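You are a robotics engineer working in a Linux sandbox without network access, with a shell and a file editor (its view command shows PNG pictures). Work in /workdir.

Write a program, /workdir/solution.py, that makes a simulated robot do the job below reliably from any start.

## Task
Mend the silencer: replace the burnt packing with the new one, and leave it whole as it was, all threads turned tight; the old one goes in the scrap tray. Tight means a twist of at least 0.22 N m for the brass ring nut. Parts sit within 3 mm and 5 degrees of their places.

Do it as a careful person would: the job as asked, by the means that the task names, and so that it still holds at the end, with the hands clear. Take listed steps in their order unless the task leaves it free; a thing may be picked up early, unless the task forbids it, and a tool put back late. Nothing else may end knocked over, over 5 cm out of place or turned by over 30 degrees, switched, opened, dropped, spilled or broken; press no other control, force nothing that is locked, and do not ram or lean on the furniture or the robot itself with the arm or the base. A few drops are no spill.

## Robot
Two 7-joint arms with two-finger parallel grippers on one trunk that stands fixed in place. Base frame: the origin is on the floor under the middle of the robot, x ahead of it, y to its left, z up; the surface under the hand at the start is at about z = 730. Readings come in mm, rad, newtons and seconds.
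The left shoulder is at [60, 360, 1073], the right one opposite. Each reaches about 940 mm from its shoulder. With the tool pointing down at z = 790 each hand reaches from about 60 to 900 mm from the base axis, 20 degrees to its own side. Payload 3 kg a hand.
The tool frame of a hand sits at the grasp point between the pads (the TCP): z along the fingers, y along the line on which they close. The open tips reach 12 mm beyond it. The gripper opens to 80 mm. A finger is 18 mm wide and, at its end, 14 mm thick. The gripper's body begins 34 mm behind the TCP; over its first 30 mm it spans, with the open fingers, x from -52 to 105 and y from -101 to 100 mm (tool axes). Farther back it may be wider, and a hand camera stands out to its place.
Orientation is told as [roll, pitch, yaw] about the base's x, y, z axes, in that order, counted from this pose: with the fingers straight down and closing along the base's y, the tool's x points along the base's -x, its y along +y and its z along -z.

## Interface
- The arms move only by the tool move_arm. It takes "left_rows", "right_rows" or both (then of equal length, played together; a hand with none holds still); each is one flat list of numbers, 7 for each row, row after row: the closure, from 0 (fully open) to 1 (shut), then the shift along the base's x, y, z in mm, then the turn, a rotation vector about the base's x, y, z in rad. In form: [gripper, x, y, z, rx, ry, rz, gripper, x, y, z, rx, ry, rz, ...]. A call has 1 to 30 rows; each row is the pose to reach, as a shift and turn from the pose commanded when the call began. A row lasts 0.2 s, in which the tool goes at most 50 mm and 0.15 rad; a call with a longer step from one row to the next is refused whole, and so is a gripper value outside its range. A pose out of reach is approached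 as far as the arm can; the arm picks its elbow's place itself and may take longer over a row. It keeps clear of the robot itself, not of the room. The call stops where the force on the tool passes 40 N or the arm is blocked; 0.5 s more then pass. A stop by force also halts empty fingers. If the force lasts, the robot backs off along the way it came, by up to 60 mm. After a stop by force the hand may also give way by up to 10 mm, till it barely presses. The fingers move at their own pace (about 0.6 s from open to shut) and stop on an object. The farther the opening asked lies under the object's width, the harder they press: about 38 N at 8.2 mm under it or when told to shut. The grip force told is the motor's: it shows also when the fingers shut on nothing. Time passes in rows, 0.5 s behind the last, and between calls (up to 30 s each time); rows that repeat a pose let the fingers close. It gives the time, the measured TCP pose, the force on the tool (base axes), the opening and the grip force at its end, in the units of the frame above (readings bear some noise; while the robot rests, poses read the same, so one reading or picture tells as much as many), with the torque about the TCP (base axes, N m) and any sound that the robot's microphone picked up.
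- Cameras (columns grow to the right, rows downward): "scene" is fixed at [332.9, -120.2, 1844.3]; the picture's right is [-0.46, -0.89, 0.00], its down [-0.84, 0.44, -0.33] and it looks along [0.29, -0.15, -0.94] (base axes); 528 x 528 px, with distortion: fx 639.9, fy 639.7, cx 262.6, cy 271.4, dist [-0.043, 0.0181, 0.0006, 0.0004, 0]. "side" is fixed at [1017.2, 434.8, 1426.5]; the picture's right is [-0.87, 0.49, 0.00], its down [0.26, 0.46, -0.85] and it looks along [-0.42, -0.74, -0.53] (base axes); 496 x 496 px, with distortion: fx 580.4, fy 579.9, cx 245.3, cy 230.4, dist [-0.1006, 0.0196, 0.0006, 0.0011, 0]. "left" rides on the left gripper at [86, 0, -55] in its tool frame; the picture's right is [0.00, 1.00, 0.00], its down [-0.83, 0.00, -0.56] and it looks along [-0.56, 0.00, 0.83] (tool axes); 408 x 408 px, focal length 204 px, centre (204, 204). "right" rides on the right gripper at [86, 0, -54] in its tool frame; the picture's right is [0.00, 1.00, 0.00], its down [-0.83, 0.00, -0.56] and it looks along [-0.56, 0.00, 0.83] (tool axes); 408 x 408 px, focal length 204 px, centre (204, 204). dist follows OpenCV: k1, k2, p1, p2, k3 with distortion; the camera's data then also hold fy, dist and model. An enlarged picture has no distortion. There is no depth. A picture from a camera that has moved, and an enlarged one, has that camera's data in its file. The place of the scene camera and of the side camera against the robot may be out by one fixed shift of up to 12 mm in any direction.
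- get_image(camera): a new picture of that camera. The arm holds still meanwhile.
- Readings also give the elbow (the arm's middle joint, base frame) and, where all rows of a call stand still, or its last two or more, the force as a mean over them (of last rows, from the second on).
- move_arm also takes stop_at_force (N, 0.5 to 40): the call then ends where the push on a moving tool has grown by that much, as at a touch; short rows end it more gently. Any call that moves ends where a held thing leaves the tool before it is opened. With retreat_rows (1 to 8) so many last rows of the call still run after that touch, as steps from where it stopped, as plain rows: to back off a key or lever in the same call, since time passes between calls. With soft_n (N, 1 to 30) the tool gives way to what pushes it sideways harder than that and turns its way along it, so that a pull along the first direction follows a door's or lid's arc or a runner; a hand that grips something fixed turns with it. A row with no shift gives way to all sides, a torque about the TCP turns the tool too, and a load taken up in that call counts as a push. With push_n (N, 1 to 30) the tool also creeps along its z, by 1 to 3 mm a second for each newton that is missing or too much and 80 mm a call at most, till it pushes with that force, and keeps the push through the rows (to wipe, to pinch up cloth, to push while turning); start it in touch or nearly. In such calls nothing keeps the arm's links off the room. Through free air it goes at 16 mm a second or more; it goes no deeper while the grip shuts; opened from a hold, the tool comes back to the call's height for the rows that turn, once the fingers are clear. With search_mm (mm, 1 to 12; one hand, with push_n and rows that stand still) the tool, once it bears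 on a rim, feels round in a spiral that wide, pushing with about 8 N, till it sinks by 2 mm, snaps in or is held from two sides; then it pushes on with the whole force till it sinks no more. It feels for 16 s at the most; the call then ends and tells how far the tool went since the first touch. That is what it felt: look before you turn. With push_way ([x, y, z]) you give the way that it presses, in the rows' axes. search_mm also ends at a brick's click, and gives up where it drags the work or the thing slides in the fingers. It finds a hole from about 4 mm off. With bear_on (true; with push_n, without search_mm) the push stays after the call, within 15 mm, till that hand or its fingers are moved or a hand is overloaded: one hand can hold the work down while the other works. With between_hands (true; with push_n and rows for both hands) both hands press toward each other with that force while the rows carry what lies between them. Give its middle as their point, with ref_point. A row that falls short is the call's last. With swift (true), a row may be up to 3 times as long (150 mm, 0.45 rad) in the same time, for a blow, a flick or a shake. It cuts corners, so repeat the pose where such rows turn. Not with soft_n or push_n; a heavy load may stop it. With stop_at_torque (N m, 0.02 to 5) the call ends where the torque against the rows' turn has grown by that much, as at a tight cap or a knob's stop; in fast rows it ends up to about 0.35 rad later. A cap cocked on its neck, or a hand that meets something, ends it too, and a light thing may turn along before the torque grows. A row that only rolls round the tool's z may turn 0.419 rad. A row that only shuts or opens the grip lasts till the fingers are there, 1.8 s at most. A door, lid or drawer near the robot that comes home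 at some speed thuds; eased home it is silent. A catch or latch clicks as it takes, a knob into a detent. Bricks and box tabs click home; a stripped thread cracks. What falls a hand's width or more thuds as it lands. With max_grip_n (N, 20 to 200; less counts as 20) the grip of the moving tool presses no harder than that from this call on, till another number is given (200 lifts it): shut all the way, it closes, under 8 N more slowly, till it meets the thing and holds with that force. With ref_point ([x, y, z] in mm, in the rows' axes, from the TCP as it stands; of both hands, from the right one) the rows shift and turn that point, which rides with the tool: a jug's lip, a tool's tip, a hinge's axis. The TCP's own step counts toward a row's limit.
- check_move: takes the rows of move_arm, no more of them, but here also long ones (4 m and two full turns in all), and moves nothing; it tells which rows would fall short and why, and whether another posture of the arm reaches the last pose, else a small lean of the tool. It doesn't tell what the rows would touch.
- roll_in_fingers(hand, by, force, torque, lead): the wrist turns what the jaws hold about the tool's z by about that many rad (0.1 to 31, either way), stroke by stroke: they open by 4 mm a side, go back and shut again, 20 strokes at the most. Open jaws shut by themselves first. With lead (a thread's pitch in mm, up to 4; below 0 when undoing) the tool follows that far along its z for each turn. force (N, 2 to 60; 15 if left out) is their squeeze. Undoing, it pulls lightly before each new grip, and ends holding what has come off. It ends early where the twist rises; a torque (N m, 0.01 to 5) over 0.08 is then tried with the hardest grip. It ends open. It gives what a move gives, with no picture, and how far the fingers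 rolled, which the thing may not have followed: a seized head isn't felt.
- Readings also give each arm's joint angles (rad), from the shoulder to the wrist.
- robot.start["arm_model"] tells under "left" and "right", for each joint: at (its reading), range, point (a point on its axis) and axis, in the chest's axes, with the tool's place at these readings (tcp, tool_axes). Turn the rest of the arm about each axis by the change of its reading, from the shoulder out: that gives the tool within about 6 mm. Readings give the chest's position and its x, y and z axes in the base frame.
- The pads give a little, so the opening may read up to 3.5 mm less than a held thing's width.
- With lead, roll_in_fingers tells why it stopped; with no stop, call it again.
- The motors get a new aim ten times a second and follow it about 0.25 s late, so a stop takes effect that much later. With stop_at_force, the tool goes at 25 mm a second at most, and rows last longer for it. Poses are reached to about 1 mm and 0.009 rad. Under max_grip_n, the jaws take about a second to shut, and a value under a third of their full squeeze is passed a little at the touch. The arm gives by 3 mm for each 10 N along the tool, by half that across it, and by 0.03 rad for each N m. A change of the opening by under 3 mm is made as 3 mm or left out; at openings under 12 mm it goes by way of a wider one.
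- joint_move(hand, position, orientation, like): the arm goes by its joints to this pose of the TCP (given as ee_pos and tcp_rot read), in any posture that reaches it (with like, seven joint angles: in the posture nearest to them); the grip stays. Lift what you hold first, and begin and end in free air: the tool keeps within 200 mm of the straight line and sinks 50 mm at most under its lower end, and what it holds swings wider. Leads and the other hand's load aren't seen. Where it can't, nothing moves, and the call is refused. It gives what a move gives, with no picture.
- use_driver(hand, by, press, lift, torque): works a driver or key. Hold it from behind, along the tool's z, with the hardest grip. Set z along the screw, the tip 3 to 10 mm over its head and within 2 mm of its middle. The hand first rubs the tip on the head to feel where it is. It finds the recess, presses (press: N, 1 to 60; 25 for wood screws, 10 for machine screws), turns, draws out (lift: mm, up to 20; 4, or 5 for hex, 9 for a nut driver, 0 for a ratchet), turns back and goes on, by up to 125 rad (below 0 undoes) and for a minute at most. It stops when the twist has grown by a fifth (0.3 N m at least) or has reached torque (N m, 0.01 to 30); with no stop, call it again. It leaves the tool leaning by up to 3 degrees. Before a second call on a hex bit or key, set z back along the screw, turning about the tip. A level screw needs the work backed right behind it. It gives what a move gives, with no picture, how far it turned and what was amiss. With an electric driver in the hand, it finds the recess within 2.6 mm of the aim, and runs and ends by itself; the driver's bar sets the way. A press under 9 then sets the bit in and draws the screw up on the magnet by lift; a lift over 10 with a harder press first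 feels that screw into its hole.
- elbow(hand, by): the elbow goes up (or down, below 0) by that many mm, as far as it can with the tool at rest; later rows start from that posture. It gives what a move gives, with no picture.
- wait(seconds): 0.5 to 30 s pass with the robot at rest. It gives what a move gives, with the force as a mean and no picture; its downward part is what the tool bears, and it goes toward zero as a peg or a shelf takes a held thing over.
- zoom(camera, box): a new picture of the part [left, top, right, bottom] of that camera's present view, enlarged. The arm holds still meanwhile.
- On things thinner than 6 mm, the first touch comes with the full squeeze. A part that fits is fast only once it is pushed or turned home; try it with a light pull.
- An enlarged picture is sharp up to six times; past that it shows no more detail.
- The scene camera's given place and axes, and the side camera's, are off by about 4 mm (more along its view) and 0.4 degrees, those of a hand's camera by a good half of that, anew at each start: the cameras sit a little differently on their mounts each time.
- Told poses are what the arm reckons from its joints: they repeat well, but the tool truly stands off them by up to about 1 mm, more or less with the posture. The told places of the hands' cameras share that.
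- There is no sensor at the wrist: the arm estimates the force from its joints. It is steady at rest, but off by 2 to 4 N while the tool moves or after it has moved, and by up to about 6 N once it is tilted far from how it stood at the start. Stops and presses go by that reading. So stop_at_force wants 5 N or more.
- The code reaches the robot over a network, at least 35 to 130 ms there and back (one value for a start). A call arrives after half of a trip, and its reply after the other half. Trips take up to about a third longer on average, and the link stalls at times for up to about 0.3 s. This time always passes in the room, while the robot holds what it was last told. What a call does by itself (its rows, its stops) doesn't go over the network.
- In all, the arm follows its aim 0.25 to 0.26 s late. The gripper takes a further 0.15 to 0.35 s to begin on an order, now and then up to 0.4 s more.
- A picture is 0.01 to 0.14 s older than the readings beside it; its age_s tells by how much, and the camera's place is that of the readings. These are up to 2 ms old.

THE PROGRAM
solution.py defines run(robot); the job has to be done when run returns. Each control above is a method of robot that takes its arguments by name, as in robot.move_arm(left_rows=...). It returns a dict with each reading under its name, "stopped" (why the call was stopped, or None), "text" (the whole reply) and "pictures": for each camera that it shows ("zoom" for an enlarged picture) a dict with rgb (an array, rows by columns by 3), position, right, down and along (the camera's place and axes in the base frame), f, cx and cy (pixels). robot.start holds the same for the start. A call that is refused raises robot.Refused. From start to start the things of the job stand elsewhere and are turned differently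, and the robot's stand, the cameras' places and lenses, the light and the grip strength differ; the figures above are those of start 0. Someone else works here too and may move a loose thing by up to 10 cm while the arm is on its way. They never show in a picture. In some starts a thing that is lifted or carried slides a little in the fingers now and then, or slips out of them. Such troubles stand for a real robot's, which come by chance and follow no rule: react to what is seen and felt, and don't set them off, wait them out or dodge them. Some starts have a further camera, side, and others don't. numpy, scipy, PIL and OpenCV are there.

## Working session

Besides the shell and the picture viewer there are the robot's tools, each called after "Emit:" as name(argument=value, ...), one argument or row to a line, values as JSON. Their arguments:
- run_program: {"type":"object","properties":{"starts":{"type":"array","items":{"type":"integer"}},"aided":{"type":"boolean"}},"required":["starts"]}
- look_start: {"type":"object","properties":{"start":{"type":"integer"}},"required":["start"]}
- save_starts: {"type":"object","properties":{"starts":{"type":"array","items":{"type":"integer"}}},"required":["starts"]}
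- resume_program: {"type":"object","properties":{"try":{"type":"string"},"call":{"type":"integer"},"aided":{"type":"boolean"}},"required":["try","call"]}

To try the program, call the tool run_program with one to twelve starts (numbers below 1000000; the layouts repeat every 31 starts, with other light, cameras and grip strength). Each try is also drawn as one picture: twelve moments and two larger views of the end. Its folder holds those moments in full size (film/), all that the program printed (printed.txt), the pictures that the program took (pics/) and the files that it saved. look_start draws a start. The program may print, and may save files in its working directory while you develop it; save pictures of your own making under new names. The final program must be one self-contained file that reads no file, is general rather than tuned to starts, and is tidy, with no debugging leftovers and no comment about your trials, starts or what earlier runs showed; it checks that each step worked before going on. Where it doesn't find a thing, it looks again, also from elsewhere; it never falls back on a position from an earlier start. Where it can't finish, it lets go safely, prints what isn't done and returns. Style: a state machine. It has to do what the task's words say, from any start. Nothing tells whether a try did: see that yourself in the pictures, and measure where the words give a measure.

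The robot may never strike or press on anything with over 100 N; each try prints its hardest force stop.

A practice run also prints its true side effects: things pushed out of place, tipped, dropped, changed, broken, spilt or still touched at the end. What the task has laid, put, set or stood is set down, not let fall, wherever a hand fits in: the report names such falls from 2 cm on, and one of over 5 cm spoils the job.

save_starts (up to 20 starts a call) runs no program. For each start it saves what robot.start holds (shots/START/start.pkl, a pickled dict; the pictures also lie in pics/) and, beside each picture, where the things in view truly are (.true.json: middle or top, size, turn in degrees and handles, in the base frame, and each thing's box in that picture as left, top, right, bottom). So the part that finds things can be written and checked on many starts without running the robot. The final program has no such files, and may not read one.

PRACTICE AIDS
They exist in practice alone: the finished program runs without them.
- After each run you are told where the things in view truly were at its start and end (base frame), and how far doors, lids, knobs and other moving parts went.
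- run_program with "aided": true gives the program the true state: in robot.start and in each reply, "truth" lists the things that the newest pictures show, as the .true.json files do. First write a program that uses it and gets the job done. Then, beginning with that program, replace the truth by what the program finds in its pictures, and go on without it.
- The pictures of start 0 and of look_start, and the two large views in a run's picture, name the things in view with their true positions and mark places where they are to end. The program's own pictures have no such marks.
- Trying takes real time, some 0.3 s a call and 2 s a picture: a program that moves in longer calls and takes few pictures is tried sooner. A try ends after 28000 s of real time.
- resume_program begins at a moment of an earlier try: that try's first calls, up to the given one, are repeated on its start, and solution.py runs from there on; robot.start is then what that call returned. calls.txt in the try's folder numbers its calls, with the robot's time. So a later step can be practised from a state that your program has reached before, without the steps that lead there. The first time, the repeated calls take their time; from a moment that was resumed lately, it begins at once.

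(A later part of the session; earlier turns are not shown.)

```bash
cd /workdir; cat dev/harness.py; cat dev/ed.py; cat dev/lg.sh; cat dev/ov.py; cat dev/t9.py; ls runs; ls runs/017* 
```

```text
# ======================= dev harness =======================
import pickle, time as _time, traceback, json as _json
INJECT = {}
#CONFIG
_N={'brass ring nut':NUT,'blue end cap':CAP,'silencer sleeve':SLEEVE,'new packing':NEW,'burnt packing':OLD}
_LOG=open('log.txt','w'); _T={}; _S=dict(n=0,t=0,job=None,tray=None,pic=None,rel=None,state='',k=0,side='right'); _SHOTS=[]
def L(*a): print(_S['n'],'%.0fs'%_S['t'],*a,file=_LOG,flush=True)
def E(*a): L('!!',*a); print(_S['n'],*a)
def r1(v,k=1): return [round(float(x),k) for x in v]
class _Robot:
    def __init__(s,r): s.r=r; s.start=r.start; s.Refused=r.Refused; s.truth(r.start)
    def truth(s,rep):
        job=_S['job']
        for t in rep.get('truth') or []:
            if t['name']=='scrap tray':
                c=np.array(t.get('centre') or t['top'])[:2]
                if _S['tray'] is not None and np.linalg.norm(c-_S['tray'])>20: E('TRAY MOVED',_S['tray'],c,_S['state'])
                _S['tray']=c
            if 'centre' not in t or t['name'] not in _N: continue
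            key=_N.get(t['name'],t['name']); c=np.array(t['centre'],float); old=_T.get(key)
            inhand=job and job.part is key and (job.held is not None or _S['state'] in('unscrew','tighten','release','recover'))
            if old is not None and not inhand and np.linalg.norm(old['centre']-c)>4 and t['name']!='scrap tray': E('MOVED',t['name'],old['centre'],c,'tilt',t['tilt'],_S['state'],'tcp',job.arm and r1(job.arm.tcp,0))
            _T[key]=dict(t,centre=c,n=_S['n'])
            if job and job.part is key and job.held is not None and job.arm.side+'_ee_pos' in rep:
                a=job.arm; R=Rotation.from_euler('xyz',rep[a.side+'_tcp_rot']).as_matrix()@FINGERS_DOWN
                rel=R.T@(c-rep[a.side+'_ee_pos'])
                if _S['rel'] is not None and np.linalg.norm(rel-_S['rel'])>2.5: E('SLID',t['name'],r1(_S['rel'],0),r1(rel,0),'at',c,'tilt',t['tilt'],_S['state'])
                _S['rel']=rel
        if job and job.held is None: _S['rel']=None
    def __getattr__(s,name):
        def call(**k):
            job=_S['job']
            if INJECT.get('call'): INJECT['call'](s,name,k)
            _S['n']+=1
            rep=getattr(s.r,name)(**k); _S['t']=rep.get('t',_S['t'])
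            h=k.get('hand') or ('left' if 'left_rows' in k else 'right' if 'right_rows' in k else _S['side']); 
            opts={a:b for a,b in k.items() if not a.endswith('rows')}
            if h+'_ee_pos' in rep:
                _S['side']=h
                ex=[l[:160] for l in rep['text'].split('\n') if any(w in l for w in('out of reach','heard','rolled','strokes','went','search','felt','sank'))]
                L('  ',name,len(k.get(h+'_rows',[]))//7,opts,rep[h+'_ee_pos'],rep[h+'_tcp_rot'],'F',rep[h+'_wrist_force'],'w',rep[h+'_width'],'q7',rep[h+'_joint angles'][6],'el',r1(rep[h+'_elbow'],0),(rep['stopped'] or '').replace('the force on the tool changed by as much as was asked','TOUCH')[:200],ex or '')
                if any('out of reach' in e or 'heard' in e for e in ex): E(_S['state'],[e[:90] for e in ex])
                if 'passed its limit' in (rep['stopped'] or '') or 'blocked' in (rep['stopped'] or ''): E(_S['state'],rep['stopped'][:110])
            elif name=='check_move':
                if 'fall short' in rep['text']: L('  ',name,rep['text'][:140].replace('\n',' '))
            else: L('  ',name,opts)
            s.truth(rep); return rep
        return call
_fit=fit; _view_of=Camera.view_of
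def _vo(s,picture):
    v=_view_of(s,picture); v.picture=picture; v.call=_S['n']; return v
Camera.view_of=_vo
def fit(sights,pose,doubt,mount=None):
    f=_fit(sights,pose,doubt,mount); view,shape,h,posts=sights[0]
    t=_T.get(shape); err=t and r1(f.pose.centre+h*f.pose.axis-t['centre'])
    L('     fit',shape.name,'sup %.2f n %d'%(f.support,f.count),r1(f.pose.centre),'lean %.1f'%math.degrees(math.acos(np.clip(f.pose.axis[2],-1,1))),'ERR',err,t and t['tilt'],
      'tint %.2f'%view.tint_share(shape,(f.pose.centre+h*f.pose.axis)[None],f.pose.axis[None],posts)[0],*(['mount',r1(f.mount,3)] if doubt[:,6:].any() else []))
    _SHOTS.append(dict(call=view.call,state=_S['state'],part=shape.name,guess=(pose.centre,pose.axis),doubt=doubt,found=(f.pose.centre,f.pose.axis),support=f.support,posts=posts,h=h,truth=t))
    return f
_VIEWS={}
_vo2=Camera.view_of
def _vo3(s,picture):
    v=_vo2(s,picture); _VIEWS[(_S['n'],s.name)]=v; v.mount=s.mount; return v
Camera.view_of=_vo3
def _wrap(name):
    f=getattr(Job,name)
    def g(self):
        _S['state']=name; L('==',name,self.part and self.part.name,self.goal)
        if INJECT.get('state'): INJECT['state'](self,name)
        try: return f(self)
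        except Setback as e: L('!! setback',e); raise
    g.__name__=name; setattr(Job,name,g)
for _n in 'survey calibrate map_bench decide search reach grasp lift carry align set_down release unscrew tighten inspect finish recover give_up'.split(): _wrap(_n)
def run(robot):
    job=Job(_Robot(robot)); _S['job']=job
    try: job.run()
    except Exception: print(traceback.format_exc()[-1500:])
    print('t',_S['t'],'calls',_S['n'],'cpu',round(_time.process_time()),'setbacks',job.setbacks)
    b=job.bench
    pickle.dump(dict(fits=_SHOTS,views={k:dict(pic=v.picture,hand=v.hand,mount=v.mount,tone=v.bench_tone) for k,v in _VIEWS.items()},
        bench=dict(foot=b.foot,tray=b.tray and (b.tray.centre,b.tray.along),bare=b.bare)),open('shots.pkl','wb'))
def sub(f,a,b,n=1):
    f='/workdir/dev/src/'+f; s=open(f).read(); assert s.count(a)>=1,(f,a); open(f,'w').write(s.replace(a,b,n))
def cut(f,a,b,new):
    f='/workdir/dev/src/'+f; s=open(f).read(); i=s.index(a); j=s.index(b,i) if b else len(s); open(f,'w').write(s[:i]+new+s[j:])
#!/bin/bash
# lg.sh run from to : compact log
awk -v a=$2 -v b=$3 '$1>=a && $1<=b' /workdir/runs/$1/log.txt | sed -e 's/move_arm//; s/, /,/g; s/ {} / /; s/  */ /g; s/.max_grip_n.: 40.0/G/; s/.stop_at_force.: /F/; s/; the commanded pose.*//; s/stopped in row/row/; s/ (right hand)//; s/ (left hand)//' | grep -v "zoom {\|get_image {" | cut -c1-${4:-190}
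# ov.py run call[,call...] : overlays of the last fit at these calls
from common import *
SH={s.name:s for s in NAMES.values()}
def load(run):
    return pickle.load(open(glob.glob(f'/workdir/runs/{run}*/shots.pkl')[0],'rb'))
def view(D,call):
    k=[k for k in D['views'] if k[0]==call][-1]; d=D['views'][k]
    return View(d['pic'],d['hand'],d['mount'],d['tone'])
if __name__=='__main__':
    ims=[]; a=sys.argv[1:]
    sz=int(a.pop(0)[1:]) if a[0][0]=='s' else 400
    for run,calls in zip(a[::2],a[1::2]):
        D=load(run)
        for c in calls.split(','):
            raw=c.endswith('r'); c=int(c.strip('r'))
            v=view(D,c); F=[f for f in D['fits'] if f['call']==c][-1:]
            im=overlay(v,[] if raw else [(SH[f['part']],Pose(f['found'][0]+f['h']*f['found'][1],f['found'][1]),f['posts']) for f in F])
            ims.append(label(im,f'{run} {c} '+' '.join('%.2f'%f['support'] for f in F),30,1))
    tiles(ims,min(len(ims),max(1,1600//sz)),sz)
from ov import *
runs=['017_start0','017_start9','017_start5','017_start16']
DS={r:load(r) for r in runs}
def cases(name,states):
    out=[]
    for r,D in DS.items():
        seen=set(); off=np.array(D['bench']['foot']); off=off-np.append([f for f in D['fits'] if f['part']=='ring nut'][0]['truth']['centre'][:2],730)
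        for f in D['fits']:
            if f['part']==name and f['state'] in states and f['call'] not in seen and f['truth'] and f['truth']['tilt']<1 and f['support']>0.65:
                seen.add(f['call']); v=view(D,f['call'])
                if v.focal[0]>260: out.append((v,f['truth']['centre']+off,f['posts']))
    return out
def test(C,sh):
    R=[]
    for v,c,posts in C:
        f=fit([(v,sh,0,posts)],Pose(c),spread(2.0,0.02))
        st,_,_=edge_strips(v,sh,f.pose,1.5,posts); T=v.hand[1]
        R.append([*(T.T@(f.pose.centre-c))[:2],(f.pose.centre-c)[2],*(T.T@np.cross(UP,f.pose.axis)*57.3)[:2],f.support,st[:,STRIP].mean()])
    R=np.array(R); return R.mean(0).round(3),R[:,:5].std(0).round(2),len(R)
if __name__=='__main__':
  np.set_printoptions(suppress=True,linewidth=200)
  ST=('search','reach','release','inspect')
  for sh in (NUT,CAP,SLEEVE,NEW,OLD): print(sh.name,*test(cases(sh.name,ST),sh))
  C=cases('new packing',ST)
  for b,ch,fu in((11.4,1.5,1.5),(11.5,1.5,1.5),(11.6,1.5,1.5),(11.8,1.5,1.5),(11.5,1.5,1.2),(11.8,1.5,1.2),(12,1.5,1.0),(11.5,1.2,1.5),(11.5,1.0,1.5)):
    print(b,ch,fu,*test(C,pipe('n','white',25,112,b,ch,fu)))
  C=cases('ring nut',ST)
  for r,b,ch in((18,10.1,1.2),(18,10.2,1.2),(18,10.3,1.2),(18.1,10.2,1.2),(18,10.2,1.0),(18,10.2,1.5),(18,10,1.2)):
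    print(r,b,ch,*test(C,pipe('n','yellow',r,14,b,ch,0)))
003_start4
004_start0
005_start0
006_start0
007_start0
008_start0
009_start0
010_start1
010_start16
010_start17
010_start2
010_start27
010_start9
011_start0
012_start0
013_start0
014_start0
015_start0
016_start0
017_start0
017_start16
017_start5
017_start9
runs/017_start0:
calls.txt
film
film.png
log.txt
pics
printed.txt
shots.pkl
solution.py

runs/017_start16:
calls.txt
film
film.png
log.txt
pics
printed.txt
shots.pkl
solution.py

runs/017_start5:
calls.txt
film
film.png
log.txt
pics
printed.txt
shots.pkl
solution.py

runs/017_start9:
calls.txt
film
film.png
log.txt
pics
printed.txt
shots.pkl
solution.py
```

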